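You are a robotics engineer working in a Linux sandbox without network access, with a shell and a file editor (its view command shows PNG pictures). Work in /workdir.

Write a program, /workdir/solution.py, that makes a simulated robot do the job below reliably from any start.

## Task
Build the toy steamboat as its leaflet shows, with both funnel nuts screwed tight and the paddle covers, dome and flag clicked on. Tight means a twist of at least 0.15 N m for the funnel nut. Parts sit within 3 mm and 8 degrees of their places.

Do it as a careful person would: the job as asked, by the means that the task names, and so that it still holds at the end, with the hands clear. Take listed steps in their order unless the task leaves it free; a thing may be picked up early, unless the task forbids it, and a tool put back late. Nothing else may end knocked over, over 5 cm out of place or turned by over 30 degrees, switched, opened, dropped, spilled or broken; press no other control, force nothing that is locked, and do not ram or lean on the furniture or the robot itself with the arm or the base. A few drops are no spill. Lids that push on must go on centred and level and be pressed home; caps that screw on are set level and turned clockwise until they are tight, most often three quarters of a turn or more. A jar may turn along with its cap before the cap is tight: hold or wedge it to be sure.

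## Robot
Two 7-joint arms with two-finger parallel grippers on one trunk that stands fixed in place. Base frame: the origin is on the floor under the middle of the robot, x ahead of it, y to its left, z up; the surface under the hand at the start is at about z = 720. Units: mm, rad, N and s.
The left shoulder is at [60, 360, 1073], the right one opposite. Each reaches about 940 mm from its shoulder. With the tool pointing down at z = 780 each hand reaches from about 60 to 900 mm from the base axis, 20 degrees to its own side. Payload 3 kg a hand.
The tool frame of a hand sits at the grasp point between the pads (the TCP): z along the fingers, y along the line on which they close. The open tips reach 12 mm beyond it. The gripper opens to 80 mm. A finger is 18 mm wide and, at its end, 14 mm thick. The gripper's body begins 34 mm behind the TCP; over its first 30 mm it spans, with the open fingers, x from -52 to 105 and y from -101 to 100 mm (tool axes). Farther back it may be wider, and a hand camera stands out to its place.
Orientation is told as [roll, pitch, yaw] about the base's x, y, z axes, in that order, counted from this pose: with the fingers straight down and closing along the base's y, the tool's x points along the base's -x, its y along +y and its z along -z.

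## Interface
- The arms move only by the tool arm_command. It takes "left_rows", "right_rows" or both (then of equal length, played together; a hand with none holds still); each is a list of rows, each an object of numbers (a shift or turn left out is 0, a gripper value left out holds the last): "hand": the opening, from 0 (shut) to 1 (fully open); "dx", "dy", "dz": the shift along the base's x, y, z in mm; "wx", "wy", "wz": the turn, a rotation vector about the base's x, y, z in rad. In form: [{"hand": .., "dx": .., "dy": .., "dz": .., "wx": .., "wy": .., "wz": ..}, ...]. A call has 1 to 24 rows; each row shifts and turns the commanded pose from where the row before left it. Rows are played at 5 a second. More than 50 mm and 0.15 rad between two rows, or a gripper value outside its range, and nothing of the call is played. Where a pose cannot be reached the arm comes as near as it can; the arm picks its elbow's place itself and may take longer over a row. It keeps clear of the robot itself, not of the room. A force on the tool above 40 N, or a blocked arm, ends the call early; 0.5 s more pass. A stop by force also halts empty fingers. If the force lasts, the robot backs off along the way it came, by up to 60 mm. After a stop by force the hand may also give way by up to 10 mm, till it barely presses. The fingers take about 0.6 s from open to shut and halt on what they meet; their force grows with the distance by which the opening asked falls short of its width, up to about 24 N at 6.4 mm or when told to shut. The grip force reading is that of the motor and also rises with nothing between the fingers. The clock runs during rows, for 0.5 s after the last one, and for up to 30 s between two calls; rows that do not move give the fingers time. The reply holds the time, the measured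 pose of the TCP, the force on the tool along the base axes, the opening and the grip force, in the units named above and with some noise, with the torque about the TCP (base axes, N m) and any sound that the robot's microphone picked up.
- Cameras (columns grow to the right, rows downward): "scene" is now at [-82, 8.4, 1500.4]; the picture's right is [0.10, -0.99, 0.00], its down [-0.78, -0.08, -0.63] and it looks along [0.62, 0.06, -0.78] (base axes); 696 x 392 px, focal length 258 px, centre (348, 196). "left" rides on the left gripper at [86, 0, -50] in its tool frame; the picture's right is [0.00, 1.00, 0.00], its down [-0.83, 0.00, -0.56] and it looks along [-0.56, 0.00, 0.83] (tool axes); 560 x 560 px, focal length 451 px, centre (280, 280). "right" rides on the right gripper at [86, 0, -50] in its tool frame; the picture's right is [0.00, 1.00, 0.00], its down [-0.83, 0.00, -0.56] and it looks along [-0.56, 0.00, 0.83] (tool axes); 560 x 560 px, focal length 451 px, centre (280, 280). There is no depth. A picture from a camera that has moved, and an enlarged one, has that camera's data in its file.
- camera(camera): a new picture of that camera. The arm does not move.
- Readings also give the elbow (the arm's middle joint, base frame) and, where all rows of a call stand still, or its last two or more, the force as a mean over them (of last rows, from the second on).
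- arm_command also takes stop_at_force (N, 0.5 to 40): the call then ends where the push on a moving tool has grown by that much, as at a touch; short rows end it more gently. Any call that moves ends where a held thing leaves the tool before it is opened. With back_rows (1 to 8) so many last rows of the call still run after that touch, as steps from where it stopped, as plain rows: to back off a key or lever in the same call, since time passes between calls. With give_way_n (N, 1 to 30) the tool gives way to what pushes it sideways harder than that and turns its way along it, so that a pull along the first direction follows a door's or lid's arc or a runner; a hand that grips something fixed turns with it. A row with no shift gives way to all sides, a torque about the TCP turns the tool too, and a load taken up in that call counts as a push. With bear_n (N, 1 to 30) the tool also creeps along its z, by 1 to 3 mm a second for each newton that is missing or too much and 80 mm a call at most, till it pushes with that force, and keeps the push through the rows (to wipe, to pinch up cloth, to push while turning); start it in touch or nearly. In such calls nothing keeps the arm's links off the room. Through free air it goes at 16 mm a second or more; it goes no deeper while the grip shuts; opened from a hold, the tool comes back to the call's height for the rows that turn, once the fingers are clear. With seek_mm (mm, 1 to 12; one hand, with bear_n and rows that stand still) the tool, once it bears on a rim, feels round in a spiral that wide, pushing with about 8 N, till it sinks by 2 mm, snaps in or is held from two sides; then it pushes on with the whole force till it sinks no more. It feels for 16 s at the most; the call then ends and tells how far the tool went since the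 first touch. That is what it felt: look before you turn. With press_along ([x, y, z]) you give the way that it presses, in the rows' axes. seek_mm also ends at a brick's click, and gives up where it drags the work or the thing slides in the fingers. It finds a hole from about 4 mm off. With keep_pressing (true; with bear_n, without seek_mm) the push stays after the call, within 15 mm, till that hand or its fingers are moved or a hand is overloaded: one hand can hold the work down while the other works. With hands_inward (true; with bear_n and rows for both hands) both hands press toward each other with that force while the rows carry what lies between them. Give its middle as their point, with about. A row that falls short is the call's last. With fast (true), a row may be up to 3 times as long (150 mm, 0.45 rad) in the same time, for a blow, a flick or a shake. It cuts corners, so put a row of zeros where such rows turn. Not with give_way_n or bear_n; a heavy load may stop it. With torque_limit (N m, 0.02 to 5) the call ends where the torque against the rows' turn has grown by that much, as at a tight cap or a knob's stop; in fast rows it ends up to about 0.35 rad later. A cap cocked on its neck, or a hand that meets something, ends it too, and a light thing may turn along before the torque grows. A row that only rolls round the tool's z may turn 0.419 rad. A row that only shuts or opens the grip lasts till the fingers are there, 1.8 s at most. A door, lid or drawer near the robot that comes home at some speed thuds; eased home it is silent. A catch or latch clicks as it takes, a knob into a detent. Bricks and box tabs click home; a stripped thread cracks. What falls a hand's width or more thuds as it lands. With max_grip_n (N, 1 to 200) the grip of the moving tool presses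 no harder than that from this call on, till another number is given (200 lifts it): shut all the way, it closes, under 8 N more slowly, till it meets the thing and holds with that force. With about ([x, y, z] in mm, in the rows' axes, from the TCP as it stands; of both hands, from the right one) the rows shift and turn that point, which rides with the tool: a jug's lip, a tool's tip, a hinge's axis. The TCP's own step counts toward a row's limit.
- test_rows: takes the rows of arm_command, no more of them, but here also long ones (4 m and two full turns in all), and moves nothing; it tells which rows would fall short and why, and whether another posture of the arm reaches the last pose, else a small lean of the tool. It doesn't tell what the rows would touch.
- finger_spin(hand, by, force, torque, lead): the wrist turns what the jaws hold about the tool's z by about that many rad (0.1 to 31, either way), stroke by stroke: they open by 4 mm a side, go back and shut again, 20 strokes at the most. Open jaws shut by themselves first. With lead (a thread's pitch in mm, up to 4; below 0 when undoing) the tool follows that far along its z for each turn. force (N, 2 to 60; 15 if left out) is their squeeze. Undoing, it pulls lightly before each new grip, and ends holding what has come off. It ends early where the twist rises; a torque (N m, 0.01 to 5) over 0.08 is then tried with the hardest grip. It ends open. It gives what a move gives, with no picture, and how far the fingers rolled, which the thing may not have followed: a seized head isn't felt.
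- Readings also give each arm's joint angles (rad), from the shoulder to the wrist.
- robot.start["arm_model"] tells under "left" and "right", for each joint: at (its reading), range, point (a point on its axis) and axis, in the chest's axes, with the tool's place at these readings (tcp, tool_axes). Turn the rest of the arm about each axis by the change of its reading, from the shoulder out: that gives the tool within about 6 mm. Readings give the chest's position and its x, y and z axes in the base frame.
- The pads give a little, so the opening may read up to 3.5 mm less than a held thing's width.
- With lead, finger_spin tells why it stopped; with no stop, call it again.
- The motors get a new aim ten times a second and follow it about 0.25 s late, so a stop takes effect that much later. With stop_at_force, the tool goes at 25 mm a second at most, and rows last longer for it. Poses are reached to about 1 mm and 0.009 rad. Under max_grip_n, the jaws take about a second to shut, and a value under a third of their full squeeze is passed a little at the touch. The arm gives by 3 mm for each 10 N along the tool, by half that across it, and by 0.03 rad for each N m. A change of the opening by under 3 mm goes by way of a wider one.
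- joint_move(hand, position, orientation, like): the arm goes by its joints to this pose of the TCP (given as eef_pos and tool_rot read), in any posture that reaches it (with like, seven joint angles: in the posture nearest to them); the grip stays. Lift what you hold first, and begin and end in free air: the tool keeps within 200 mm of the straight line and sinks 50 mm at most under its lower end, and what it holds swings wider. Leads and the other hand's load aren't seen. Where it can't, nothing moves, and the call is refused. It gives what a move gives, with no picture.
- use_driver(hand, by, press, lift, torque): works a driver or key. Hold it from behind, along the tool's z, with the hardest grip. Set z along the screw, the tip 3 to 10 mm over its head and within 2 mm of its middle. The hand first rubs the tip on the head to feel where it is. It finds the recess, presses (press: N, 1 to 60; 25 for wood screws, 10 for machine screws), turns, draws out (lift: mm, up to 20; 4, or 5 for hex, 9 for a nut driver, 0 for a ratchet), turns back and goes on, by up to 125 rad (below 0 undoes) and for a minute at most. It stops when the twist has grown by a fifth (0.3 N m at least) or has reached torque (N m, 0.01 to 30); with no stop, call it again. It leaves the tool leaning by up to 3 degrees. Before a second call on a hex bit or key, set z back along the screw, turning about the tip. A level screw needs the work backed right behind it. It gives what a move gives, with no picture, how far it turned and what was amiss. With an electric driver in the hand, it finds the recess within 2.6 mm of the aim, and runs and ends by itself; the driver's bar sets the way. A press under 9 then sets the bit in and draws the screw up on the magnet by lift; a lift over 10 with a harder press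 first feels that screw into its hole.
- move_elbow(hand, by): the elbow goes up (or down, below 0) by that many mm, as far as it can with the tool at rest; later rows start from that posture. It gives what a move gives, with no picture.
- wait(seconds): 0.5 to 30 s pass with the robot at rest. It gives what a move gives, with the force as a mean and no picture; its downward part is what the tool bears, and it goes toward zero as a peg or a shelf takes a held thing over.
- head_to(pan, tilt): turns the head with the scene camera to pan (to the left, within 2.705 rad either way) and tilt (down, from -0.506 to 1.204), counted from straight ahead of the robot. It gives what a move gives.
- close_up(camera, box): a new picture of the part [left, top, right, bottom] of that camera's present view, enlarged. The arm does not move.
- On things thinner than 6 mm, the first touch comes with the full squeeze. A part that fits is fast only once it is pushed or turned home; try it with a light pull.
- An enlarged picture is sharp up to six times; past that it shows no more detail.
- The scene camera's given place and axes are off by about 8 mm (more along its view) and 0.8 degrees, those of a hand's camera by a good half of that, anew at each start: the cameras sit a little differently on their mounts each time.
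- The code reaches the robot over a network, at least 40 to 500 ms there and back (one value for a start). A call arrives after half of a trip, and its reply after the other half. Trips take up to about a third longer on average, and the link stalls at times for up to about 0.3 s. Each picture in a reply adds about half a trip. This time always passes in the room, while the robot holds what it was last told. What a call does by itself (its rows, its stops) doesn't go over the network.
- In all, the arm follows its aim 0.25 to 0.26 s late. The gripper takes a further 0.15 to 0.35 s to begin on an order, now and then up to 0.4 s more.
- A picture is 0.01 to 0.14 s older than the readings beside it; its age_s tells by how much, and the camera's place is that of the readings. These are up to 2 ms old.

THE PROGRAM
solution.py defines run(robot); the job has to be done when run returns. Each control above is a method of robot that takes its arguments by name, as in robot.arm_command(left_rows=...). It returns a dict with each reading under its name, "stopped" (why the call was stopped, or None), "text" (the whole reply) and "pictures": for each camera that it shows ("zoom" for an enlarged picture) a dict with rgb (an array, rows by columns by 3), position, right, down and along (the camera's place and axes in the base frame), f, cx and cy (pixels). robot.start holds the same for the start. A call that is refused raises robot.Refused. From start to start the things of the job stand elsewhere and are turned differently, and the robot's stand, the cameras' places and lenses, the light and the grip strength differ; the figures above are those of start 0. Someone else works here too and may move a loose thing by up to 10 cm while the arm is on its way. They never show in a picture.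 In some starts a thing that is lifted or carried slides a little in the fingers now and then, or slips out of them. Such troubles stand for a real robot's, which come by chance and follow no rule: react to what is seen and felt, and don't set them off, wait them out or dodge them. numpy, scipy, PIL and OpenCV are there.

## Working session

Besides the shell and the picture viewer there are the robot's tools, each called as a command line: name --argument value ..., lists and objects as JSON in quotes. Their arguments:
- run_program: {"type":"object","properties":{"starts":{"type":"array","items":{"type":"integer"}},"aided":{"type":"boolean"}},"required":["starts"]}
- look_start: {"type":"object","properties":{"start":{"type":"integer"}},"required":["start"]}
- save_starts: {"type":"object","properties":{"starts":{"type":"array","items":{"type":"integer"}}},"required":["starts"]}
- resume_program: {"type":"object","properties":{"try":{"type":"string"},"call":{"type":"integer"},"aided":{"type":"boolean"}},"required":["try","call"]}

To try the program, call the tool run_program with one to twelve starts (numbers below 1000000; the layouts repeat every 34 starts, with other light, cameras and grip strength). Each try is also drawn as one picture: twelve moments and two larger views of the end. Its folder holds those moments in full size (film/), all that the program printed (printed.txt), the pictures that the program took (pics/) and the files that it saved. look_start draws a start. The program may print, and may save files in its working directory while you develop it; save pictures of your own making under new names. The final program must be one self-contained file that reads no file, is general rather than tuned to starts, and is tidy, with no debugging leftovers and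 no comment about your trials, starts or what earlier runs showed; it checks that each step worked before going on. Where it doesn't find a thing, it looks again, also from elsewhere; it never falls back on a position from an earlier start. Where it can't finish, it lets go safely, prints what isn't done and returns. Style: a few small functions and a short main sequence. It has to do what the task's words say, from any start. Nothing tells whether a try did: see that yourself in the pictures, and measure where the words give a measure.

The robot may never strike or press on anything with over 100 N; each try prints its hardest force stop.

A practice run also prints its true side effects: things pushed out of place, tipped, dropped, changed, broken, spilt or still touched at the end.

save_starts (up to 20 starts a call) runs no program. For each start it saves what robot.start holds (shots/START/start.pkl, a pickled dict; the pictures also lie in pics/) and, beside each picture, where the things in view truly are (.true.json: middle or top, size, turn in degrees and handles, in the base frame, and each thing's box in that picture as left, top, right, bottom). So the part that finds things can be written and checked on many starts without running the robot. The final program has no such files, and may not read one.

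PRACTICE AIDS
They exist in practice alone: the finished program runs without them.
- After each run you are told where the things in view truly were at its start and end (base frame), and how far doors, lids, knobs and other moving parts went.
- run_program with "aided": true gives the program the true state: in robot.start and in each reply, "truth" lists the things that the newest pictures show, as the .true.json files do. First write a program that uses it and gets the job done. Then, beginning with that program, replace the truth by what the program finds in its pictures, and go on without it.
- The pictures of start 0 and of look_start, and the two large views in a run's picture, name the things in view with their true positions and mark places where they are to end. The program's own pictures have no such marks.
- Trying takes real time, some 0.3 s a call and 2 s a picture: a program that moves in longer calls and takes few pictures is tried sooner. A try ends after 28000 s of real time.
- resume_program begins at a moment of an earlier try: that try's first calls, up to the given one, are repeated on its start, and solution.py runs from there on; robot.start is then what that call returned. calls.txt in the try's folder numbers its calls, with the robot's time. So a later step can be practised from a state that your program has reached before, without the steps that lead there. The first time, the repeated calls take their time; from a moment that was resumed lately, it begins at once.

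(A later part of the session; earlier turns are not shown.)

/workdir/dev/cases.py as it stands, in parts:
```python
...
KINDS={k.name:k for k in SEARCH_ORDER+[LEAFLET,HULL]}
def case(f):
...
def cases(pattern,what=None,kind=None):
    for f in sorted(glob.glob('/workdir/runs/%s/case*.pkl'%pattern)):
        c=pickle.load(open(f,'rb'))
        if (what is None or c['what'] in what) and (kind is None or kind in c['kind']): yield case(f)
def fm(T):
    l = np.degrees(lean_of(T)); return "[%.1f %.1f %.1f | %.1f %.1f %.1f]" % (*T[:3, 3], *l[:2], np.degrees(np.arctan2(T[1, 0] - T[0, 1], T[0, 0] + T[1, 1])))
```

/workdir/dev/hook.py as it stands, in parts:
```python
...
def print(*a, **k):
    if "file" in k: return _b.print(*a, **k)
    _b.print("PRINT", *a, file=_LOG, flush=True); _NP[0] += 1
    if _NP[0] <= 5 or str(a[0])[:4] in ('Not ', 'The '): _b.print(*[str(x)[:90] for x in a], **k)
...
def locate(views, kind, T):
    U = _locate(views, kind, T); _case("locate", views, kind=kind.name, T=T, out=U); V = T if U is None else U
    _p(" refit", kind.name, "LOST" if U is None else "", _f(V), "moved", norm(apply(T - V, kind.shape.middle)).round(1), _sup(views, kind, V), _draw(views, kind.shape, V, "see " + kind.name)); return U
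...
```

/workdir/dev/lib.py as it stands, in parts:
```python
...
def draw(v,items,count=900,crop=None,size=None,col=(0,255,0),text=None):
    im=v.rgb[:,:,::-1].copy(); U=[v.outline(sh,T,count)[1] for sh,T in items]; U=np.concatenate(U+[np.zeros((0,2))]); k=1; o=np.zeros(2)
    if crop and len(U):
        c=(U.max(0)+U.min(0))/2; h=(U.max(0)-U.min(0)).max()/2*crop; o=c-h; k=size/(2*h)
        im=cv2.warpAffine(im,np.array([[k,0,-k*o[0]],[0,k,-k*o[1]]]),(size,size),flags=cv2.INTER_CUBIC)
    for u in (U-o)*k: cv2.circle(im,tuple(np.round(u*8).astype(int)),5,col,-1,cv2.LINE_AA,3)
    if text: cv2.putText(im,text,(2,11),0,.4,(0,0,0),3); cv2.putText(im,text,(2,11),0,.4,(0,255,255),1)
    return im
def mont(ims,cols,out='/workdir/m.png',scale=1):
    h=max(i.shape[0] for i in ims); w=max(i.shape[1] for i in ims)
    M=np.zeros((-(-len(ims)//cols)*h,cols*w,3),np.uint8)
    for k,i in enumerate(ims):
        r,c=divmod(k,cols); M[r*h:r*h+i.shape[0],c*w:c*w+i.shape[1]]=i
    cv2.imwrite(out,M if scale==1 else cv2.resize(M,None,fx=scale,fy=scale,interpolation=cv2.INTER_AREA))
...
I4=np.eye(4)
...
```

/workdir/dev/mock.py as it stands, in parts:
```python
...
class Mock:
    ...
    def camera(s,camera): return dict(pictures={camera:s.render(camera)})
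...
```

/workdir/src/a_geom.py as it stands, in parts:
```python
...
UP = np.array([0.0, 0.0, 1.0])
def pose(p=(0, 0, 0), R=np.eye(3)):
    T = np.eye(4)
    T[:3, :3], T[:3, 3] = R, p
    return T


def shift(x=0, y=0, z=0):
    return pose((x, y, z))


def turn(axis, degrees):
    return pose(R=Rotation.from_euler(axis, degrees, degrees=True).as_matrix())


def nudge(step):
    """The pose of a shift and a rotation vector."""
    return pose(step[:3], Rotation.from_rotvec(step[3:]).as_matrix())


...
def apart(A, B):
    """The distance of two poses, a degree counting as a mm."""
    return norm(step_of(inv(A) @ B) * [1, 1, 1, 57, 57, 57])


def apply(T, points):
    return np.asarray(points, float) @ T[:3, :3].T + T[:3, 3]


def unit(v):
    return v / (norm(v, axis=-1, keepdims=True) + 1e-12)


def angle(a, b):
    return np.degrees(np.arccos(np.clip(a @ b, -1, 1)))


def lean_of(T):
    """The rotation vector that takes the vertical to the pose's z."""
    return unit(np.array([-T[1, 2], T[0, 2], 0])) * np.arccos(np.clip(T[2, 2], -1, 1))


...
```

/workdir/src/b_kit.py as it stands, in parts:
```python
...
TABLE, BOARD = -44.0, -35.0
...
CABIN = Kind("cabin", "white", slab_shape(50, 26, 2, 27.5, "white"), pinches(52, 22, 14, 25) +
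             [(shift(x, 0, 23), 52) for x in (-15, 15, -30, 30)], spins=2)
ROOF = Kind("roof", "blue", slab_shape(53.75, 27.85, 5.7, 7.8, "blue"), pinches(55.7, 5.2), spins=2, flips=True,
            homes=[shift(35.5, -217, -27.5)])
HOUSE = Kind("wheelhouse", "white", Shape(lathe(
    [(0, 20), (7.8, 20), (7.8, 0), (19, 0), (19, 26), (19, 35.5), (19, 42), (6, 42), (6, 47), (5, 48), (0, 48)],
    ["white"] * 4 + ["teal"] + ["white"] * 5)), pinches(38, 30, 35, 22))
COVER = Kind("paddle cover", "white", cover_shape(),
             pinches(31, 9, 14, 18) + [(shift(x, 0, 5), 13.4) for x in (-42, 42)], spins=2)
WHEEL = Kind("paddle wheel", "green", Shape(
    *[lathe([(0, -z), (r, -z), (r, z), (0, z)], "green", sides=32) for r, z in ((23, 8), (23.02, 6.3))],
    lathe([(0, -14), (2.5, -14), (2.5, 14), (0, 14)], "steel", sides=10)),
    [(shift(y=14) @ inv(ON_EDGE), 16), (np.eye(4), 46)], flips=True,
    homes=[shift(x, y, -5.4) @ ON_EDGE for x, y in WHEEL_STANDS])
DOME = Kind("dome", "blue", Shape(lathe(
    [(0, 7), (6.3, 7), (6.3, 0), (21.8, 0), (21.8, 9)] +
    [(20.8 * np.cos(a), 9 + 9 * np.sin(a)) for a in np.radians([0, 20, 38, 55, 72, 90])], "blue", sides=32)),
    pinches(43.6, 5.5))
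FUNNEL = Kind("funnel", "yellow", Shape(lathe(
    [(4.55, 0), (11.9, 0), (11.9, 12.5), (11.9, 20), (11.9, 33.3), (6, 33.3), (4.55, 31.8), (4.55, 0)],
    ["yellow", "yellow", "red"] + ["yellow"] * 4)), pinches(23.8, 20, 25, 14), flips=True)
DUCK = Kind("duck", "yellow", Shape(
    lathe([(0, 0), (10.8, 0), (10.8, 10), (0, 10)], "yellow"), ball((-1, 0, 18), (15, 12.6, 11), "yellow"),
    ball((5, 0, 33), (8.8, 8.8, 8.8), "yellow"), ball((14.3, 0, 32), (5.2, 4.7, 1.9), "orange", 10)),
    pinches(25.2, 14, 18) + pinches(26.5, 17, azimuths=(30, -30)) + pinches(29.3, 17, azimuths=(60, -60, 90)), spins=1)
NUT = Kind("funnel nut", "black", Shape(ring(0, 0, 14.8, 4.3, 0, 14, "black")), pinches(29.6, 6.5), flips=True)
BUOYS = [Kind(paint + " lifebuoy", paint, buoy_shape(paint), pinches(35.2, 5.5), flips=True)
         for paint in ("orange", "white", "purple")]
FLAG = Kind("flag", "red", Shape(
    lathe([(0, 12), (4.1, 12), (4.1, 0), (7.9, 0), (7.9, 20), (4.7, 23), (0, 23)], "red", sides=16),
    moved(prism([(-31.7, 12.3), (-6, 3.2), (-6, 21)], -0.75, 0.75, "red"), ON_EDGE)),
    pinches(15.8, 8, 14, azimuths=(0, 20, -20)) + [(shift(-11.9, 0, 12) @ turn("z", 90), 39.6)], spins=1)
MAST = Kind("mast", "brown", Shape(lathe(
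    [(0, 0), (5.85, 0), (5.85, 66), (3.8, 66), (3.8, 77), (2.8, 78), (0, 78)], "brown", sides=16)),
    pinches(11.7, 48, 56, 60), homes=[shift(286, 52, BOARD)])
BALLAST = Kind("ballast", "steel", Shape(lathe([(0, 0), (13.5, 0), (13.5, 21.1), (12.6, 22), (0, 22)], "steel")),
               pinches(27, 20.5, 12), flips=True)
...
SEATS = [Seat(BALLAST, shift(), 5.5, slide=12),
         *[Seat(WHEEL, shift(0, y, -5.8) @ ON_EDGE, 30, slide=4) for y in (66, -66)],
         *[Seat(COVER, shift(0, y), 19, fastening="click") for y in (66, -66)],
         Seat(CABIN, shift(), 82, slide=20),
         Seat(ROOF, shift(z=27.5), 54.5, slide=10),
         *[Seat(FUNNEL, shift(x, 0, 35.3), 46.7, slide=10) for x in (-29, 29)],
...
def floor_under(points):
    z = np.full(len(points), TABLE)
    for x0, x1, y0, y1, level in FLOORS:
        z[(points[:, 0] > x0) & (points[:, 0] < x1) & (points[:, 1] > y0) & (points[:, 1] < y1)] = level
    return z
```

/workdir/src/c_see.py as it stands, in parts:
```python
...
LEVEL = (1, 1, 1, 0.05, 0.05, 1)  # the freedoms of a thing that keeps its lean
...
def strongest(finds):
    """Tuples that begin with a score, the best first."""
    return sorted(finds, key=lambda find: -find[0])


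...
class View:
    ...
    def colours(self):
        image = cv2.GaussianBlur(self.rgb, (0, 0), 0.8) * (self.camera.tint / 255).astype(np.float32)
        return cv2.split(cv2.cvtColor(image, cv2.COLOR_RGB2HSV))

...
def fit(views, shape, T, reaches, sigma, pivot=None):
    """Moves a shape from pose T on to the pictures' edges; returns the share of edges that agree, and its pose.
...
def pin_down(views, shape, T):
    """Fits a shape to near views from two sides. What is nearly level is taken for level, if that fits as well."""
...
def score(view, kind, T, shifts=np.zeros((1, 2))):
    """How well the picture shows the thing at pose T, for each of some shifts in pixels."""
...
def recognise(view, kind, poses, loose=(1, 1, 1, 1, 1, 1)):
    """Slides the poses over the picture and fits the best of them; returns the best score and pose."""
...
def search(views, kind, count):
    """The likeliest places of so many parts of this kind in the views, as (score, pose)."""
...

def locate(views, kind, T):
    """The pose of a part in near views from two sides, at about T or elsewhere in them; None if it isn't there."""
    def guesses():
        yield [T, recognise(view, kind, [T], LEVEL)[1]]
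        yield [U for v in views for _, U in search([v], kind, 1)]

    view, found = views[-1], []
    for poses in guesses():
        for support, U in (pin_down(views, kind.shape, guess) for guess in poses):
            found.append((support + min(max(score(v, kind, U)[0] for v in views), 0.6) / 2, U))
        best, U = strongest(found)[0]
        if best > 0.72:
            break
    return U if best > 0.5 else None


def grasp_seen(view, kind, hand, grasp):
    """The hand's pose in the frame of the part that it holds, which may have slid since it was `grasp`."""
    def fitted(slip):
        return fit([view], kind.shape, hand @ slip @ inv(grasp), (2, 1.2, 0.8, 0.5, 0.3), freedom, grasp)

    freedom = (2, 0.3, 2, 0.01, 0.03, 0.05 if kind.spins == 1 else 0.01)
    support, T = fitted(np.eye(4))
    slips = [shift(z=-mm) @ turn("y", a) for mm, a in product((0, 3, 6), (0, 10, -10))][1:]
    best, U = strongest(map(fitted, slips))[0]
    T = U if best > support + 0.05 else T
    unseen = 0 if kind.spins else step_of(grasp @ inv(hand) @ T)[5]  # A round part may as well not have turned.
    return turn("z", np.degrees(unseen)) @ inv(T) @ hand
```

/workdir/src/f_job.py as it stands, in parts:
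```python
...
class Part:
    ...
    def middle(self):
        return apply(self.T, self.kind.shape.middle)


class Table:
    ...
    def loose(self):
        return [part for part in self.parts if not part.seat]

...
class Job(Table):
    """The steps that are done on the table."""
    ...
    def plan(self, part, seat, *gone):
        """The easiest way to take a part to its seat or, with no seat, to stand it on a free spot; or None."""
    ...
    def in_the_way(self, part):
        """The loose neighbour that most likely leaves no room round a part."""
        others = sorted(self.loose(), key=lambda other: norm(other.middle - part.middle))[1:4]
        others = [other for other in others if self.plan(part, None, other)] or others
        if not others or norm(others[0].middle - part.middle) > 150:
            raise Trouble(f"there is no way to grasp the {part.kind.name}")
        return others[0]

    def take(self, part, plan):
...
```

View /workdir/m.png

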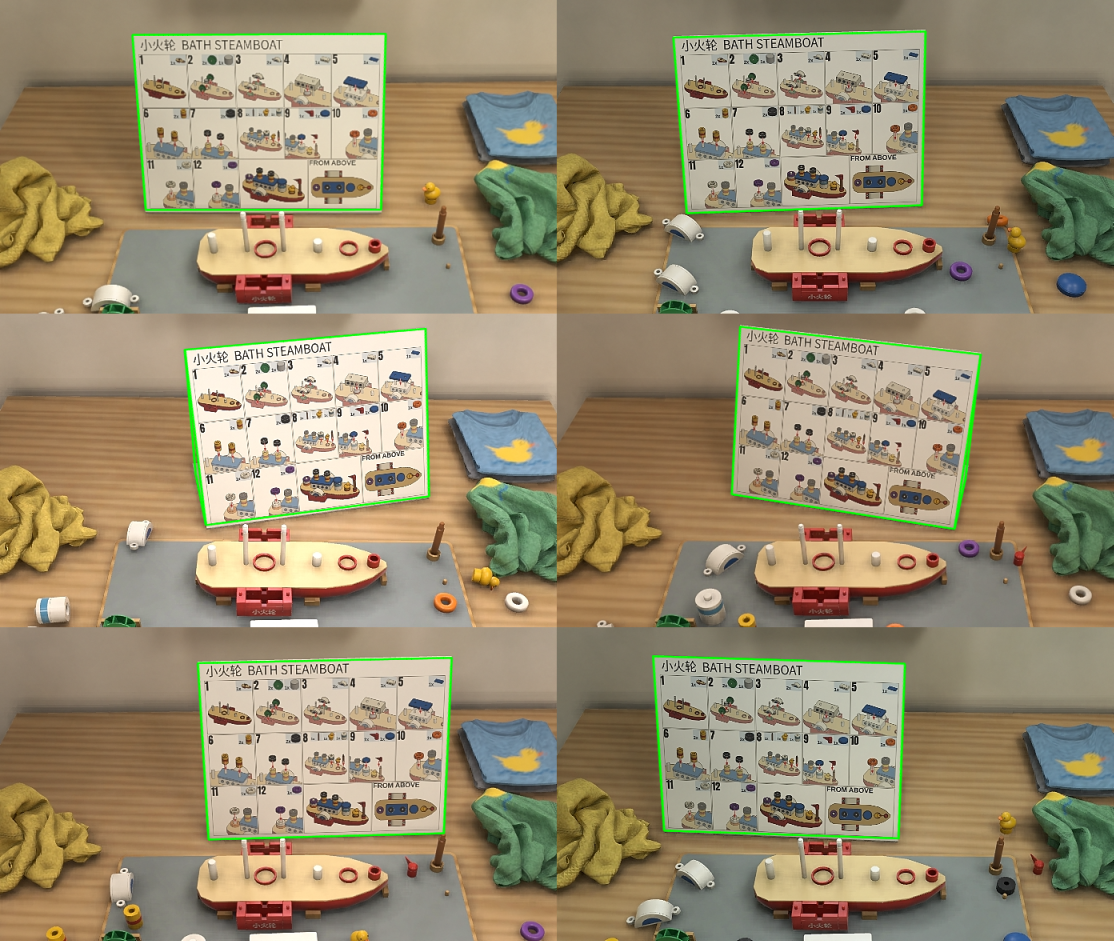

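```bash
cd /workdir; cat > /tmp/t3.py <<'P'
exec(open('/workdir/dev/cases.py').read())
import sys
for c in cases(sys.argv[1],['locate']):
    vs,k,T=c['views'],c['kind'],c['T']; t=time.process_time()
    U=locate(vs,k,T); t=time.process_time()-t
    s,V=pin_down(vs,k.shape,T); sc=max(score(v,k,V)[0] for v in vs)
    print(c['run'][4:],c['n'],k.name,'near: sup %.2f sc %.2f mv %.1f'%(s,sc,norm(apply(T-V,k.shape.middle))),'| old','LOST' if c['out'] is None else 'ok','| new', 'LOST' if U is None else fm(U)+' d_old %.1f'%(norm(apply(U-c['out'],k.shape.middle)) if c['out'] is not None else -1),'%.1fs'%t,flush=True)
P
export OMP_NUM_THREADS=1; (python /tmp/t3.py '017_start[036]' > /tmp/o1.txt &  python /tmp/t3.py '017_start[14]*' > /tmp/o2.txt; wait); cat /tmp/o1.txt /tmp/o2.txt | awk '{print}' | grep -E "LOST|sup 0\.[0-4]|d_old ([1-9]|0\.[6-9])"; cat /tmp/o1.txt /tmp/o2.txt | wc -l
```

```text
start0 3 paddle wheel near: sup 0.52 sc 0.85 mv 2.5 | old ok | new [-211.1 -207.2 -5.8 | 90.0 -0.0 5.6] d_old 1.4 0.8s
start0 6 paddle wheel near: sup 0.53 sc 0.82 mv 2.2 | old ok | new [-210.5 -127.2 -5.7 | 90.0 -0.3 -8.0] d_old 1.5 0.8s
start0 8 paddle wheel near: sup 0.54 sc 0.86 mv 2.1 | old ok | new [-218.9 31.6 -11.4 | 44.8 78.0 96.8] d_old 1.3 0.8s
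start0 40 duck near: sup 0.33 sc 0.86 mv 2.0 | old ok | new [304.4 233.1 -43.9 | 0.0 0.0 -175.0] d_old 0.0 2.9s
start0 44 dome near: sup 0.59 sc 0.94 mv 4.1 | old ok | new [280.2 -203.0 -35.8 | -0.0 0.0 98.4] d_old 0.7 0.8s
start0 54 white lifebuoy near: sup 0.48 sc 0.89 mv 3.8 | old ok | new [437.2 -183.5 -44.4 | 0.0 -0.0 -95.8] d_old 0.0 0.7s
start3 3 paddle wheel near: sup 0.56 sc 0.78 mv 0.8 | old ok | new [-210.0 -208.9 -5.5 | 90.0 -0.5 -5.7] d_old 1.3 0.8s
start3 6 paddle wheel near: sup 0.59 sc 0.87 mv 0.5 | old ok | new [-210.6 -129.0 -5.3 | 90.0 -0.5 1.0] d_old 1.3 0.8s
start3 33 wheelhouse near: sup 0.43 sc 0.78 mv 1.3 | old ok | new [-167.2 -79.7 -36.2 | 0.0 -0.0 6.7] d_old 0.0 0.8s
start3 42 dome near: sup 0.52 sc 0.82 mv 2.9 | old ok | new [236.6 -171.8 -36.1 | -0.0 0.0 11.0] d_old 1.3 0.8s
start3 49 orange lifebuoy near: sup 0.46 sc 0.85 mv 1.7 | old ok | new [113.5 -117.1 -35.3 | 0.0 0.0 2.7] d_old 0.0 1.0s
start3 52 white lifebuoy near: sup 0.45 sc 0.93 mv 1.9 | old ok | new [411.1 -31.4 -44.1 | 0.0 0.0 -4.8] d_old 0.0 0.8s
start6 0 ballast near: sup 0.44 sc 0.43 mv 1.9 | old ok | new [271.5 -262.9 -30.9 | 89.8 -5.3 -10.1] d_old 0.0 3.2s
start6 4 paddle wheel near: sup 0.58 sc 0.77 mv 0.7 | old ok | new [-209.8 -209.0 -5.5 | 90.0 -0.3 0.4] d_old 1.4 0.8s
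start6 7 paddle wheel near: sup 0.57 sc 0.84 mv 0.7 | old ok | new [-210.0 -129.0 -5.7 | 90.0 -0.3 -7.2] d_old 1.2 0.8s
start6 10 paddle wheel near: sup 0.57 sc 0.50 mv 1.1 | old ok | new [-2.0 -65.7 -6.3 | 90.0 -0.0 1.6] d_old 1.3 0.9s
start6 12 paddle wheel near: sup 0.57 sc 0.92 mv 3.2 | old ok | new [162.1 -209.9 -13.0 | 90.0 -0.9 -29.8] d_old 1.3 0.8s
start6 15 paddle wheel near: sup 0.56 sc 0.44 mv 1.3 | old ok | new [-2.1 -65.4 -6.3 | 90.0 -0.5 -0.6] d_old 1.3 0.9s
start6 18 paddle wheel near: sup 0.56 sc 0.50 mv 1.1 | old ok | new [-2.0 -65.9 -6.2 | 90.0 -0.7 -1.8] d_old 1.3 0.9s
start6 21 paddle cover near: sup 0.40 sc 0.00 mv 0.8 | old LOST | new LOST 0.8s
start6 22 paddle cover near: sup 0.42 sc 0.00 mv 0.8 | old LOST | new LOST 0.8s
start6 26 paddle cover near: sup 0.45 sc 0.00 mv 0.7 | old LOST | new LOST 0.7s
start6 36 funnel near: sup 0.21 sc 0.44 mv 3.5 | old LOST | new LOST 2.7s
start6 52 duck near: sup 0.48 sc 0.76 mv 0.5 | old ok | new [134.2 -2.1 1.1 | -0.0 0.0 0.1] d_old 0.0 1.0s
start6 67 dome near: sup 0.56 sc 0.92 mv 2.1 | old ok | new [299.2 -108.4 -35.5 | 0.0 0.0 3.6] d_old 0.9 0.8s
start6 76 white lifebuoy near: sup 0.44 sc 0.90 mv 1.1 | old ok | new [210.1 -138.1 -35.0 | 0.0 0.0 -5.6] d_old 0.0 0.8s
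start14 3 paddle wheel near: sup 0.55 sc 0.82 mv 0.9 | old ok | new [-210.1 -128.7 -5.5 | 90.0 -0.7 -8.6] d_old 1.3 0.8s
start14 5 paddle wheel near: sup 0.54 sc 0.78 mv 0.9 | old ok | new [-209.9 -208.9 -5.5 | 90.0 -0.6 2.1] d_old 1.4 0.8s
start14 7 paddle wheel near: sup 0.52 sc 0.88 mv 3.8 | old ok | new [238.6 -110.3 -13.9 | 78.4 44.2 45.3] d_old 1.0 0.8s
start14 10 paddle wheel near: sup 0.13 sc 0.20 mv 7.2 | old ok | new [-55.2 -147.2 -11.1 | 29.2 -85.1 -123.4] d_old 1.2 0.9s
start14 11 paddle wheel near: sup 0.51 sc 0.83 mv 1.4 | old ok | new [-54.3 -147.0 -12.0 | 28.2 -85.5 -122.6] d_old 1.3 1.0s
start14 12 paddle wheel near: sup 0.47 sc 0.86 mv 1.6 | old ok | new [-54.5 -147.8 -12.4 | 28.1 -85.5 -135.0] d_old 1.3 1.4s
start14 13 paddle wheel near: sup 0.56 sc 0.86 mv 0.4 | old ok | new [-54.5 -147.2 -11.1 | 28.3 -85.5 -143.3] d_old 1.7 0.8s
start14 14 paddle wheel near: sup 0.51 sc 0.85 mv 1.6 | old ok | new [-54.5 -146.2 -12.0 | 28.4 -85.4 -140.6] d_old 1.3 1.0s
start14 16 paddle wheel near: sup 0.59 sc 0.91 mv 5.3 | old ok | new [240.7 -107.1 -12.1 | 0.5 -90.0 -129.8] d_old 2.9 0.8s
start14 20 paddle wheel near: sup 0.55 sc 0.69 mv 1.0 | old ok | new [2.8 -67.4 -6.4 | 90.0 -0.6 -5.3] d_old 1.2 0.9s
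start14 22 paddle wheel near: sup 0.59 sc 0.90 mv 1.4 | old ok | new [240.9 -108.2 -11.3 | -0.1 -90.0 -149.5] d_old 2.8 0.8s
start14 24 paddle wheel near: sup 0.49 sc 0.88 mv 2.0 | old ok | new [242.6 -109.7 -13.5 | 78.9 43.3 77.0] d_old 1.4 0.9s
start19 3 paddle wheel near: sup 0.55 sc 0.89 mv 1.2 | old ok | new [-210.5 -128.4 -5.4 | 90.0 0.0 4.7] d_old 1.5 0.8s
start19 6 paddle wheel near: sup 0.60 sc 0.84 mv 1.3 | old ok | new [-210.7 -208.5 -5.1 | 90.0 0.6 1.4] d_old 1.4 0.8s
start4 3 paddle wheel near: sup 0.59 sc 0.89 mv 1.9 | old ok | new [-211.0 -207.6 -5.4 | 90.0 -0.1 -3.1] d_old 1.4 0.8s
start4 6 paddle wheel near: sup 0.58 sc 0.84 mv 1.8 | old ok | new [-211.0 -127.6 -5.2 | 90.0 0.0 3.0] d_old 1.5 0.8s
start4 8 paddle wheel near: sup 0.53 sc 0.85 mv 1.8 | old ok | new [-159.5 31.4 -11.7 | -77.9 45.0 81.7] d_old 1.2 0.8s
start4 10 paddle wheel near: sup 0.53 sc 0.85 mv 2.0 | old ok | new [-160.8 31.4 -11.6 | -78.7 43.7 93.0] d_old 1.1 0.8s
start4 12 paddle wheel near: sup 0.55 sc 0.89 mv 3.5 | old ok | new [-156.4 49.6 -11.0 | 90.0 -0.3 -11.1] d_old 1.4 0.8s
start4 46 mast near: sup 0.48 sc 0.53 mv 1.9 | old ok | new [284.3 53.0 -35.7 | -0.0 0.0 -6.5] d_old 0.0 0.9s
start4 49 dome near: sup 0.59 sc 0.93 mv 3.7 | old ok | new [271.4 -145.1 -36.3 | -0.0 0.0 -8.3] d_old 1.1 0.8s
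start4 50 dome near: sup 0.01 sc 0.00 mv 1.9 | old ok | new [288.7 -66.5 -36.6 | -0.0 -0.0 -2.1] d_old 2.8 3.1s
start4 51 dome near: sup 0.57 sc 0.84 mv 3.6 | old ok | new [288.5 -66.6 -36.5 | -0.0 0.0 175.3] d_old 1.1 0.9s
start4 60 white lifebuoy near: sup 0.48 sc 0.87 mv 1.0 | old ok | new [-74.1 -197.3 -35.1 | -0.0 -0.0 6.2] d_old 0.0 0.9s
153
```

```bash
cd /workdir; cat > /tmp/t4.py <<'P'
exec(open('/workdir/dev/cases.py').read())
ims=[]
for f in ('017_start6/case036','017_start6/case021','017_start0/case040'):
    c=case('/workdir/runs/%s.pkl'%f); vs,k,T=c['views'],c['kind'],c['T']
    s,V=pin_down(vs,k.shape,T); print(fm(T),fm(V),s)
    ims+=[draw(v,[(k.shape,V)],count=150,crop=2,size=300) for v in vs]
mont(ims,4)
P
OMP_NUM_THREADS=1 python /tmp/t4.py; grep -v "^   #" runs/017_start6/log.txt | sed -n '/seat 7/,/seat 9/p' | cut -c1-220
```

```text
[317.3 165.7 -43.9 | -0.1 -0.2 0.5] [318.6 162.9 -42.3 | -0.0 -0.0 -1.2] 0.20621509800195628
[-262.7 -54.5 -36.4 | 0.2 -10.3 -172.0] [-262.9 -55.2 -36.4 | 0.5 -10.5 -172.3] 0.3953517203364151
[289.3 163.7 -44.0 | -0.0 -0.0 -162.6] [287.6 162.9 -44.8 | -0.0 -0.0 -163.7] 0.3296419946129875
== seat 7 funnel after call 689 cpu 297
survey: wheelhouse -145 -244 t0; dome 299 -110 t0; duck 319 164 t0; nut 298 10 t0; nut -109 -120 t0; mast 286 52 t0; white  210 -139 t0 MISSING ['paddle cover', 'funnel', 'orange lifebuoy', 'purple lifebuoy', 'flag']
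survey: cover 125 216 t80; dome 299 -110 t0; duck 317 162 t0; nut -109 -121 t0; nut 297 10 t0; mast 285 51 t1; orange 409 -166 t0; white  210 -139 t0; purple 400 -226 t0; flag 356 70 t0 MISSING ['wheelhouse', 'funnel']
survey: wheelhouse -145 -244 t0; cover -437 -84 t137; dome 299 -110 t0; nut 298 10 t0; nut -109 -120 t0; mast 286 52 t0; white  210 -139 t0 MISSING ['funnel', 'duck', 'orange lifebuoy', 'purple lifebuoy', 'flag']
PRINT the funnel is not in sight
survey: wheelhouse 110 265 t75; dome 300 -110 t0; funnel -301 -128 t0; duck 317 162 t0; nut -109 -121 t0; nut 297 10 t0; mast 285 51 t1; orange 409 -166 t0; white  211 -139 t0; purple 400 -226 t0; flag 356 70 t0 MISSING 
 refit funnel  [-301.9 -129.2 -44.0 | 0.0 0.0 -5] moved 0.4 sup 0.68 sc 0.59 0.64 img 33
 in hand funnel slip [0.7 0.3 -0.3 | 0.1 0.0 -0] sup 0.68 sc 0.47 img 34
 INSPECT funnel OK off [ 0.  -0.1  1.1] astray 0.43 sup 0.66 sc 0.34 0.44 img 35
== seat 8 funnel after call 777 cpu 437
survey: wheelhouse -145 -244 t0; dome 299 -110 t0; duck 319 164 t0; nut 298 10 t0; nut -109 -120 t0; mast 286 52 t0; orange 410 -166 t0; white  210 -139 t0; purple 401 -227 t0; flag 358 71 t0 MISSING ['paddle cover', 'fu
survey: cover 124 238 t74; dome 300 -110 t0; duck 317 162 t0; nut -109 -122 t0; nut 297 10 t0; mast 285 51 t0; orange 409 -165 t0; white  210 -138 t0; purple 400 -226 t0; flag 356 70 t0 MISSING ['wheelhouse', 'funnel']
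survey: dome 299 -110 t1; duck 319 164 t0; nut 298 10 t0; nut -109 -120 t0; mast 286 52 t0; orange 410 -166 t0; white  210 -139 t0; purple 401 -227 t0; flag 358 71 t0 MISSING ['wheelhouse', 'paddle cover', 'funnel']
PRINT the funnel is not in sight
survey: wheelhouse 110 263 t75; dome 300 -110 t0; funnel 317 165 t0; nut -109 -122 t0; nut 297 10 t0; mast 285 51 t1; orange 409 -165 t0; purple 400 -226 t0; flag 356 70 t0 MISSING ['paddle cover', 'duck', 'white lifebuo
 refit funnel LOST [317.3 165.7 -43.9 | -0.1 -0.2 0] moved 0.0 sup 0.10 sc 0.30 0.37 img 36
PRINT the funnel is no longer where it was
survey: dome 299 -110 t1; duck 319 164 t0; nut -109 -120 t0; nut 298 10 t0; mast 286 52 t0; orange 410 -166 t0; white  210 -139 t0; purple 401 -228 t0; flag 358 71 t0 MISSING ['wheelhouse', 'paddle cover', 'funnel']
survey: cover 123 218 t74; dome 300 -110 t0; funnel -302 -195 t0; duck 317 162 t0; nut -109 -122 t0; nut 297 10 t0; mast 285 51 t1; orange 409 -166 t0; purple 401 -226 t0; flag 356 70 t0 MISSING ['wheelhouse', 'white lif
 refit funnel  [-302.2 -194.9 -44.3 | 0.0 0.0 -176] moved 0.5 sup 0.63 sc 0.62 0.52 img 37
 in hand funnel slip [-0.1 0.3 -0.1 | -0.0 0.5 -0] sup 0.69 sc 0.47 img 38
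 INSPECT funnel OK off [ 0.9 -0.   0.3] astray 0.36 sup 0.66 sc 0.47 0.53 img 39
== seat 9 funnel nut after call 912 cpu 639
```

View /workdir/m.png

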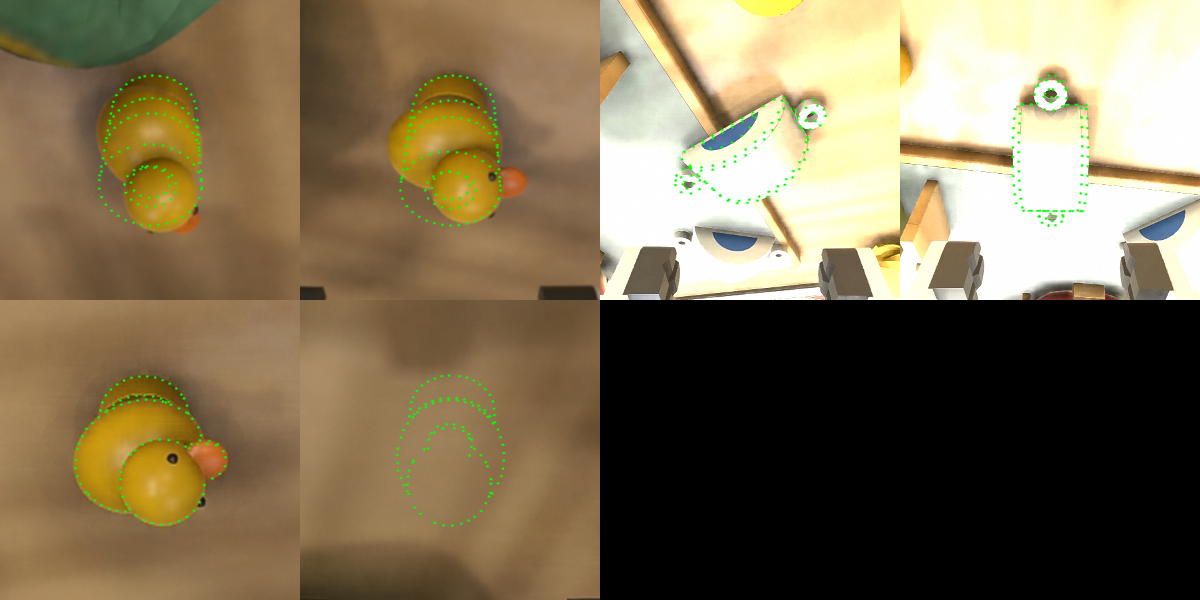

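```bash
cd /workdir; python - <<'P'
s=open('src/c_see.py').read()
old=s[s.index('def locate('):s.index('def grasp_seen(')]
new='''def locate(views, kind, T):
    """The pose of a part in near views from two sides, at about T or elsewhere in them; None if it isn't there."""
    def guesses():
        yield [T, recognise(views[-1], kind, [T], LEVEL)[1]]
        yield [U for view in views for _, U in search([view], kind, 1)]

    found = []
    for poses in guesses():
        for support, U in (pin_down(views, kind.shape, guess) for guess in poses):
            looks = max(score(view, kind, U)[0] for view in views)
            found.append((support + min(looks, 0.6) / 2, support, U))
        best, support, U = strongest(found)[0]
        if best > 0.72:
            break
    return U if best > 0.5 or support > 0.3 else None  # A glaring picture shows edges, but no colours.


'''
s=s.replace(old,new); open('src/c_see.py','w').write(s)
P
cat > /tmp/t5.py <<'P'
exec(open('/workdir/dev/cases.py').read())
for c in cases('017_*',['grasp']):
    v,k=c['views'][0],c['kind']; t=time.process_time()
    g=grasp_seen(v,k,c['hand'],c['grasp']); t=time.process_time()-t
    d=inv(g)@c['grasp']; d0=inv(c['out'])@c['grasp']
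    if apart(d,I4)>1.6 or apart(d,d0)>1: print(c['run'][4:],c['n'],k.name,fm(d),'old',fm(d0),'%.1fs'%t)
P
OMP_NUM_THREADS=1 python /tmp/t5.py
```

```text
start0 1 ballast [-2.4 -0.0 0.2 | -0.2 -0.4 0.0] old [-2.4 -0.0 0.2 | -0.2 -0.4 -0.0] 1.0s
start0 4 paddle wheel [-0.3 -0.0 -0.2 | -0.0 0.0 -0.0] old [-0.1 -0.0 -1.4 | -0.1 0.0 -0.0] 1.0s
start0 7 paddle wheel [-0.3 0.0 0.2 | -0.1 0.0 -0.1] old [-3.9 0.0 -1.2 | -0.1 -8.7 -0.1] 1.0s
start0 9 paddle wheel [-2.6 0.1 0.9 | -0.5 -0.0 0.5] old [0.3 -0.0 -1.3 | -0.6 0.8 0.3] 1.0s
start0 35 funnel nut [1.1 0.2 -1.9 | -0.1 -0.6 0.0] old [1.1 0.2 -1.9 | -0.1 -0.6 -0.1] 1.0s
start0 42 mast [2.1 -0.3 -1.2 | -0.4 0.2 0.0] old [2.1 -0.3 -1.2 | -0.4 0.2 0.0] 1.0s
start0 45 dome [1.0 -0.3 -0.4 | 0.3 2.4 0.0] old [0.6 -0.2 -0.7 | 0.0 1.4 0.0] 1.1s
start0 48 flag [0.8 -0.1 0.6 | -0.3 -0.5 -5.2] old [0.8 -0.1 0.6 | -0.3 -0.5 -5.2] 1.2s
start0 58 purple lifebuoy [1.5 -0.3 -1.0 | 0.0 -0.8 -0.0] old [1.5 -0.3 -1.0 | 0.0 -0.8 -0.0] 1.1s
start14 1 ballast [-1.0 0.5 -0.6 | -0.3 -1.8 0.0] old [-1.0 0.5 -0.6 | -0.3 -1.8 -0.0] 1.0s
start14 4 paddle wheel [-1.0 0.0 2.0 | -0.0 0.0 -0.3] old [-0.0 0.1 2.6 | -0.1 0.4 -0.2] 0.9s
start14 6 paddle wheel [0.3 0.4 0.7 | -0.2 0.0 -0.2] old [-3.2 0.4 1.9 | -0.3 -9.3 0.1] 1.0s
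start14 8 paddle wheel [-3.0 0.6 -0.9 | -0.6 -0.0 0.3] old [-0.1 0.5 -3.3 | -0.6 -0.2 -0.1] 1.0s
start14 15 paddle wheel [-0.9 0.4 0.4 | -1.0 -0.0 0.4] old [-3.0 0.6 1.6 | -0.9 -9.2 1.0] 0.9s
start14 17 paddle wheel [2.3 0.5 -1.4 | -0.6 0.0 -0.4] old [2.2 0.4 0.4 | -0.6 -0.3 -0.4] 1.0s
start14 18 paddle wheel [0.3 -0.0 -1.8 | -0.1 0.0 -0.0] old [0.2 -0.2 0.1 | 0.2 0.3 0.1] 0.9s
start14 21 paddle wheel [-0.7 0.0 3.8 | 0.1 -0.0 -0.1] old [0.3 -0.0 4.1 | 0.2 0.4 -0.1] 1.0s
start14 23 paddle wheel [-0.6 0.2 0.8 | -0.2 0.0 -0.3] old [-2.6 0.3 -0.1 | -0.1 -9.6 -0.0] 1.0s
start14 25 paddle wheel [-3.2 0.4 -0.3 | -0.8 -0.0 0.4] old [-1.3 0.3 -2.2 | -0.9 0.4 -0.1] 1.0s
start14 40 funnel [-1.7 0.2 0.9 | -0.0 -0.7 0.0] old [-1.7 0.1 0.9 | 0.1 -0.7 0.2] 1.1s
start19 1 ballast [1.4 0.8 -1.2 | 0.8 -2.0 0.0] old [1.4 0.8 -1.2 | 0.8 -2.0 -0.0] 1.1s
start19 4 paddle wheel [0.9 -0.1 -0.1 | 0.4 -0.0 -0.3] old [1.5 -0.1 -1.5 | 0.5 0.3 -0.3] 1.1s
start19 7 paddle wheel [1.0 -0.5 0.1 | 0.2 0.0 0.2] old [0.3 -0.5 -0.9 | 0.5 -0.4 0.2] 1.1s
start3 1 ballast [0.1 0.4 -0.8 | -0.1 -2.1 0.0] old [0.1 0.4 -0.8 | -0.1 -2.1 0.0] 1.1s
start3 4 paddle wheel [2.0 0.8 -2.7 | 0.3 -0.0 -0.6] old [3.7 0.7 -4.5 | 0.4 0.9 -0.5] 1.0s
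start3 7 paddle wheel [1.2 0.6 -0.3 | 0.6 -0.0 -0.5] old [3.0 0.6 -2.4 | 0.7 0.2 -0.3] 1.1s
start3 19 roof [-1.6 1.1 -0.4 | 0.9 -0.0 0.1] old [-1.6 1.1 -0.4 | 0.9 -0.0 0.1] 1.0s
start3 25 funnel [2.1 0.8 -0.9 | 0.2 0.1 -0.0] old [2.1 0.8 -0.9 | 0.2 0.1 0.0] 1.0s
start3 28 funnel nut [1.8 0.7 -0.7 | 0.0 0.6 0.0] old [1.8 0.7 -0.7 | 0.0 0.6 0.0] 1.1s
start3 31 funnel nut [1.2 0.6 -1.8 | 0.2 0.6 -0.0] old [1.2 0.6 -1.8 | 0.2 0.6 -0.0] 1.0s
start3 40 mast [1.7 -0.1 -2.1 | 0.2 0.8 0.0] old [1.7 -0.1 -2.1 | 0.2 0.8 -0.0] 1.0s
start3 43 dome [1.2 -0.4 -2.0 | 0.7 1.8 -0.0] old [-0.2 -0.2 -1.7 | 0.3 1.3 -0.0] 1.2s
start3 47 flag [0.7 -0.0 -0.6 | 0.1 -1.0 1.5] old [0.7 -0.0 -0.6 | 0.1 -1.0 1.5] 1.1s
start3 57 purple lifebuoy [0.1 -0.1 -1.0 | 0.8 -1.7 0.0] old [0.1 -0.1 -1.0 | 0.8 -1.7 0.0] 0.8s
start4 4 paddle wheel [-0.3 -0.2 0.6 | -0.1 -0.0 0.2] old [-0.0 -0.2 -0.6 | -0.1 0.1 0.2] 1.0s
start4 7 paddle wheel [-0.3 0.2 1.4 | -0.3 -0.0 0.1] old [2.8 0.2 0.2 | -0.3 9.2 0.0] 1.0s
start4 9 paddle wheel [-0.2 0.1 0.5 | -0.8 -0.0 0.4] old [-4.1 0.0 -0.7 | -1.0 -8.9 0.4] 0.9s
start4 11 paddle wheel [-0.2 -0.2 0.2 | 0.0 0.0 0.1] old [-3.7 -0.2 -1.1 | 0.0 -8.9 -0.1] 1.0s
start4 13 paddle wheel [-2.3 -0.0 0.1 | 0.3 -0.0 -0.4] old [-0.1 0.0 -1.7 | 0.4 -0.4 -0.2] 1.0s
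start4 40 wheelhouse [0.1 -0.2 -4.6 | 0.0 -0.5 -0.0] old [0.1 -0.2 -4.6 | 0.0 -0.5 -0.1] 0.9s
start4 47 mast [1.4 0.3 -2.0 | -0.2 -0.2 -0.0] old [1.4 0.3 -2.0 | -0.2 -0.2 0.0] 1.0s
start4 52 dome [2.1 0.1 -2.9 | 0.3 5.2 0.0] old [1.0 0.3 -2.7 | 0.2 4.9 -0.0] 1.2s
start4 55 flag [1.0 0.2 -0.4 | 0.1 1.2 -1.8] old [1.0 0.2 -0.4 | 0.1 1.2 -1.8] 1.1s
start6 5 paddle wheel [0.5 0.4 -0.5 | -0.1 0.0 -0.1] old [1.8 0.3 -2.3 | 0.3 -0.0 -0.2] 1.0s
start6 8 paddle wheel [1.0 0.1 0.2 | -0.0 -0.0 0.0] old [2.2 0.1 -1.2 | -0.0 0.6 0.0] 1.0s
start6 11 paddle wheel [5.9 -0.4 -3.8 | 0.2 -0.0 -0.0] old [-1.3 0.3 1.3 | 0.3 -10.5 -0.4] 1.0s
start6 13 paddle wheel [0.2 0.4 -1.7 | -0.5 -0.0 0.4] old [1.8 0.3 -3.6 | -0.5 -0.4 0.3] 1.0s
start6 16 paddle wheel [1.4 0.3 1.6 | 0.3 -0.0 -0.4] old [2.3 0.3 0.1 | 0.5 -0.1 -0.4] 1.0s
start6 19 paddle wheel [5.3 1.1 -5.2 | 0.7 -0.0 -1.0] old [2.1 0.6 0.2 | 0.8 -0.5 -0.4] 1.0s
start6 24 paddle cover [-0.1 0.7 -0.3 | 0.1 0.7 -0.5] old [0.0 0.6 -0.8 | -0.0 2.1 -0.7] 0.9s
start6 41 funnel nut [0.9 0.3 -1.6 | 0.1 0.7 -0.0] old [0.9 0.3 -1.6 | 0.1 0.7 0.1] 1.1s
start6 56 mast [2.6 -0.6 -1.7 | 0.3 1.2 0.0] old [2.6 -0.6 -1.7 | 0.3 1.2 0.1] 0.9s
start6 59 mast [0.0 -0.3 -1.0 | 0.6 -1.2 -0.0] old [0.0 -0.3 -1.0 | 0.6 -1.2 -0.0] 1.1s
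start6 62 mast [3.1 -0.5 -2.0 | 0.1 0.5 -0.0] old [3.1 -0.5 -2.0 | 0.1 0.5 0.1] 0.9s
start6 65 mast [1.2 -0.5 -1.5 | 0.5 -0.8 0.0] old [1.2 -0.5 -1.5 | 0.5 -0.8 0.0] 1.1s
start6 71 flag [1.6 -0.3 -0.7 | -0.1 -0.1 -0.1] old [1.6 -0.3 -0.7 | -0.1 -0.1 -0.1] 1.2s
```

```bash
cd /workdir; cat > /tmp/t4.py <<'P'
exec(open('/workdir/dev/cases.py').read())
ims=[]
for f in ('017_start6/case011','017_start6/case019','017_start4/case052','017_start3/case004'):
    c=case('/workdir/runs/%s.pkl'%f); v,k=c['views'][0],c['kind']
    g=grasp_seen(v,k,c['hand'],c['grasp'])
    ims+=[draw(v,[(k.shape,c['hand']@inv(u))],count=150,crop=1.6,size=300) for u in (c['grasp'],g)]
    print([fit([v],k.shape,c['hand']@inv(u),(.5,),[.1]*3+[.001]*3)[0] for u in (c['grasp'],g)])
mont(ims,4)
P
OMP_NUM_THREADS=1 python /tmp/t4.py
```

```text
[np.float64(0.4014345075620745), np.float64(0.531927644393309)]
[np.float64(0.27949874782436435), np.float64(0.5276654049621748)]
[np.float64(0.4388913270338016), np.float64(0.6150724194721074)]
[np.float64(0.25425088392090744), np.float64(0.6255994884146485)]
```

View /workdir/m.png

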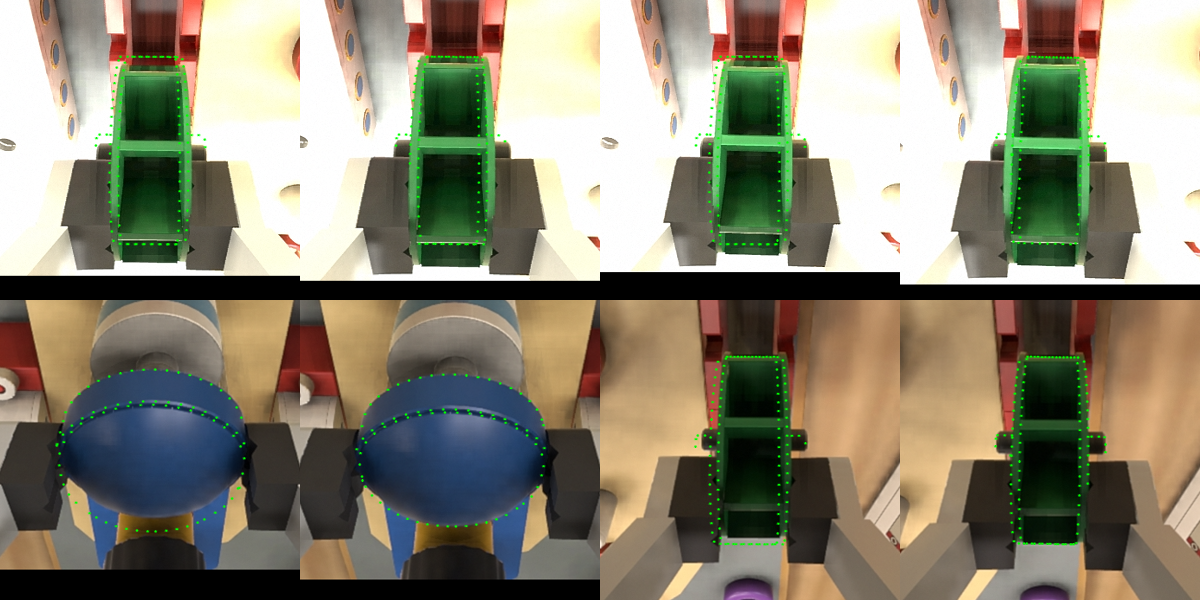

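```bash
cd /workdir; cat > dev/pl.py <<'P'
exec(open('/workdir/dev/cases.py').read())
class R0:
    start=pickle.load(open('/workdir/shots/0/start.pkl','rb'))
    class Refused(Exception): pass
def load(run,k):
    st=pickle.load(open('/workdir/runs/%s/state%02d.pkl'%(run,k),'rb')); job=Job(R0)
    for a,(c,q) in zip(job.arms,st['arms']):
        a.camera.frame,a.camera.mount,a.camera.lens,a.camera.tint,a.camera.offset=c; a.sight=q; a.reading=a.camera.frame@a.home
    job.leaflet=st['leaflet']; job.parts=[Part(KINDS[n],T,None if s is None or s is False else SEATS[s]) for n,T,s in st['parts']]
    return job
def lay(k,xy,R):
    c=apply(R,k.shape.corners); m=apply(R,k.shape.middle)
    return shift(xy[0]-m[0],xy[1]-m[1],floor_under(np.array([[*xy,0]]))[0]-c[:,2].min())@R
def chain_plan(job,part,seat,verbose=True):
    out=[]; t=time.process_time()
    for n in range(4):
        p=job.plan(part,seat) or job.plan(part,None)
        if not p: out.append('NONE'); break
        out.append('%s %s %.0f>%.0f'%('seat' if p.seat else 'aside',p.arm.side[0],angle(UP,p.take[:3,2]),angle(UP,p.put[:3,2])))
        if p.seat: break
        end=p.put@inv(inv(p.start)@p.take); tilt=angle(UP,end[:3,2]); out[-1]+=' t%.0f'%tilt
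        # let it settle on the nearest stable side
        lean=lean_of(end); spare=(norm(lean)+np.pi/4)%(np.pi/2)-np.pi/4
        R=nudge(np.r_[0,0,0,-spare*unit(lean)])@pose(R=end[:3,:3]); part.T=lay(part.kind,apply(end,part.kind.shape.middle)[:2],R)
    return ' | '.join(out)+'  %.1fs'%(time.process_time()-t)
P
cat > /tmp/t6.py <<'P'
exec(open('/workdir/dev/pl.py').read())
job=load('017_start0',12); duck=[p for p in job.parts if p.kind is DUCK][0]
for yaw in (-175,-90,0,45,90,135):
    duck.T=shift(304,233,TABLE)@turn('z',yaw); print('far duck',yaw,chain_plan(job,duck,SEATS[12]))
for roll in (0,45,90,135,180):
  for way in (0,60,120,180,240,300):
    duck.T=lay(DUCK,(343,9),turn('zxz',(roll,90,way))); print('lying duck',roll,way,chain_plan(job,duck,SEATS[12]))
P
cat > /tmp/t7.py <<'P'
exec(open('/workdir/dev/pl.py').read())
job=load('017_start19',3)
for p in job.loose(): print(p.kind.name,p.middle.round(),'%.0f'%angle(UP,p.T[:3,2]),end='; ')
for p in [p for p in job.parts if p.kind is COVER]:
    T=p.T
    for s in (3,4): p.T=T; print('cover',p.middle.round(),s,chain_plan(job,p,SEATS[s]))
    p.T=T
    print(job.in_the_way(p).kind.name)
for k,seat in ((MAST,13),(DOME,14),(FLAG,15),(HOUSE,11),(FUNNEL,7),(COVER,4),(NUT,9),(BALLAST,0),(WHEEL,2),(BUOYS[0],16),(CABIN,5),(ROOF,6)):
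    job=load('017_start4',seat); p=[p for p in job.loose() if p.kind is k][0]
    for xy in ((200,-130),(-330,-60)):
        for nm,R in [('lying',turn('zxz',(0,90,w))) for w in (0,100,200,300)]+[('flip',turn('xz',(180,w))) for w in (0,100)]+[('up',turn('z',30))]:
            job.parts=[q for q in job.parts if q is p or norm(q.middle[:2]-xy)>80]
            p.T=lay(k,xy,R); print(k.name,xy,nm,chain_plan(job,p,SEATS[seat]),flush=True)
P
export OMP_NUM_THREADS=1; (timeout 550 python /tmp/t6.py > /tmp/o1.txt 2>&1 & timeout 550 python /tmp/t7.py > /tmp/o2.txt 2>&1; wait); cat /tmp/o1.txt; cat /tmp/o2.txt
```

```text
far duck -175 aside r 25>25 t0 | seat r 0>0  1.3s
far duck -90 seat r 12>12  0.1s
far duck 0 seat r 12>12  0.1s
far duck 45 aside r 25>25 t0 | seat r 0>0  0.6s
far duck 90 seat r 12>12  0.1s
far duck 135 seat r 12>12  0.1s
lying duck 0 0 aside r 0>64 t26 | seat r 0>0  0.7s
lying duck 0 60 aside r 26>58 t6 | seat r 0>0  0.5s
lying duck 0 120 aside r 26>58 t6 | seat r 0>0  0.6s
lying duck 0 180 aside r 0>64 t26 | seat r 0>0  0.6s
lying duck 0 240 aside r 0>40 t50 | aside r 26>40 t24 | seat r 0>0  3.2s
lying duck 0 300 aside r 0>64 t26 | seat r 0>0  1.5s
lying duck 45 0 seat r 52>40  0.1s
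lying duck 45 60 aside r 30>58 t6 | seat r 0>0  0.6s
lying duck 45 120 seat r 52>40  0.1s
lying duck 45 180 aside r 15>64 t26 | seat r 0>0  1.5s
lying duck 45 240 aside l 30>52 t12 | seat r 0>0  1.2s
lying duck 45 300 aside r 15>64 t26 | seat r 0>0  2.3s
lying duck 90 0 seat r 50>40  0.2s
lying duck 90 60 aside r 26>64 t0 | seat r 0>0  1.0s
lying duck 90 120 seat r 50>40  0.1s
lying duck 90 180 aside r 0>64 t26 | seat r 0>0  4.5s
lying duck 90 240 aside r 0>40 t50 | seat r 38>52  1.4s
lying duck 90 300 aside r 0>64 t26 | seat r 0>0  2.7s
lying duck 135 0 aside r 15>64 t26 | seat r 0>0  0.7s
lying duck 135 60 seat r 52>40  0.1s
lying duck 135 120 seat r 52>40  0.1s
lying duck 135 180 aside r 15>64 t26 | seat r 0>0  1.6s
lying duck 135 240 aside r 15>40 t50 | seat r 38>52  1.0s
lying duck 135 300 aside r 15>64 t26 | seat r 0>0  2.3s
lying duck 180 0 aside r 0>64 t26 | seat r 0>0  0.7s
lying duck 180 60 aside r 26>58 t6 | seat r 0>0  0.7s
lying duck 180 120 aside r 26>58 t6 | seat r 0>0  0.7s
lying duck 180 180 aside r 0>64 t26 | seat r 0>0  0.6s
lying duck 180 240 aside r 0>40 t50 | aside r 26>40 t24 | seat r 0>0  3.3s
lying duck 180 300 aside r 0>64 t26 | seat r 0>0  1.5s
cabin [  30. -134.  -21.] 0; roof [  35. -218.  -23.] 1; wheelhouse [-325.  -77.  -25.] 89; paddle cover [-343. -128.  -32.] 0; paddle cover [-215.  101.  -24.] 13; dome [ 218. -210.  -26.] 1; funnel [ 124. -265.  -27.] 0; funnel [ -93. -160.  -18.] 0; duck [364.  -1. -31.] 87; funnel nut [ 333. -124.  -31.] 28; funnel nut [ -68. -245.  -28.] 0; mast [286.  52.   4.] 0; orange lifebuoy [285. -55. -29.] 0; white lifebuoy [403. -46. -38.] 1; purple lifebuoy [ 302. -253.  -31.] 31; flag [ 273. -136.  -24.] 0; cover [-343. -128.  -32.] 3 seat l 25>25  0.8s
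cover [-343. -128.  -32.] 4 seat l 25>25  0.4s
wheelhouse
cover [-215.  101.  -24.] 3 seat l 13>0  0.2s
cover [-215.  101.  -24.] 4 seat l 13>0  0.1s
Traceback (most recent call last):
  File "/tmp/t7.py", line 8, in <module>
    print(job.in_the_way(p).kind.name)
          ~~~~~~~~~~~~~~^^^
  File "<string>", line 1292, in in_the_way
Trouble: there is no way to grasp the paddle cover
```

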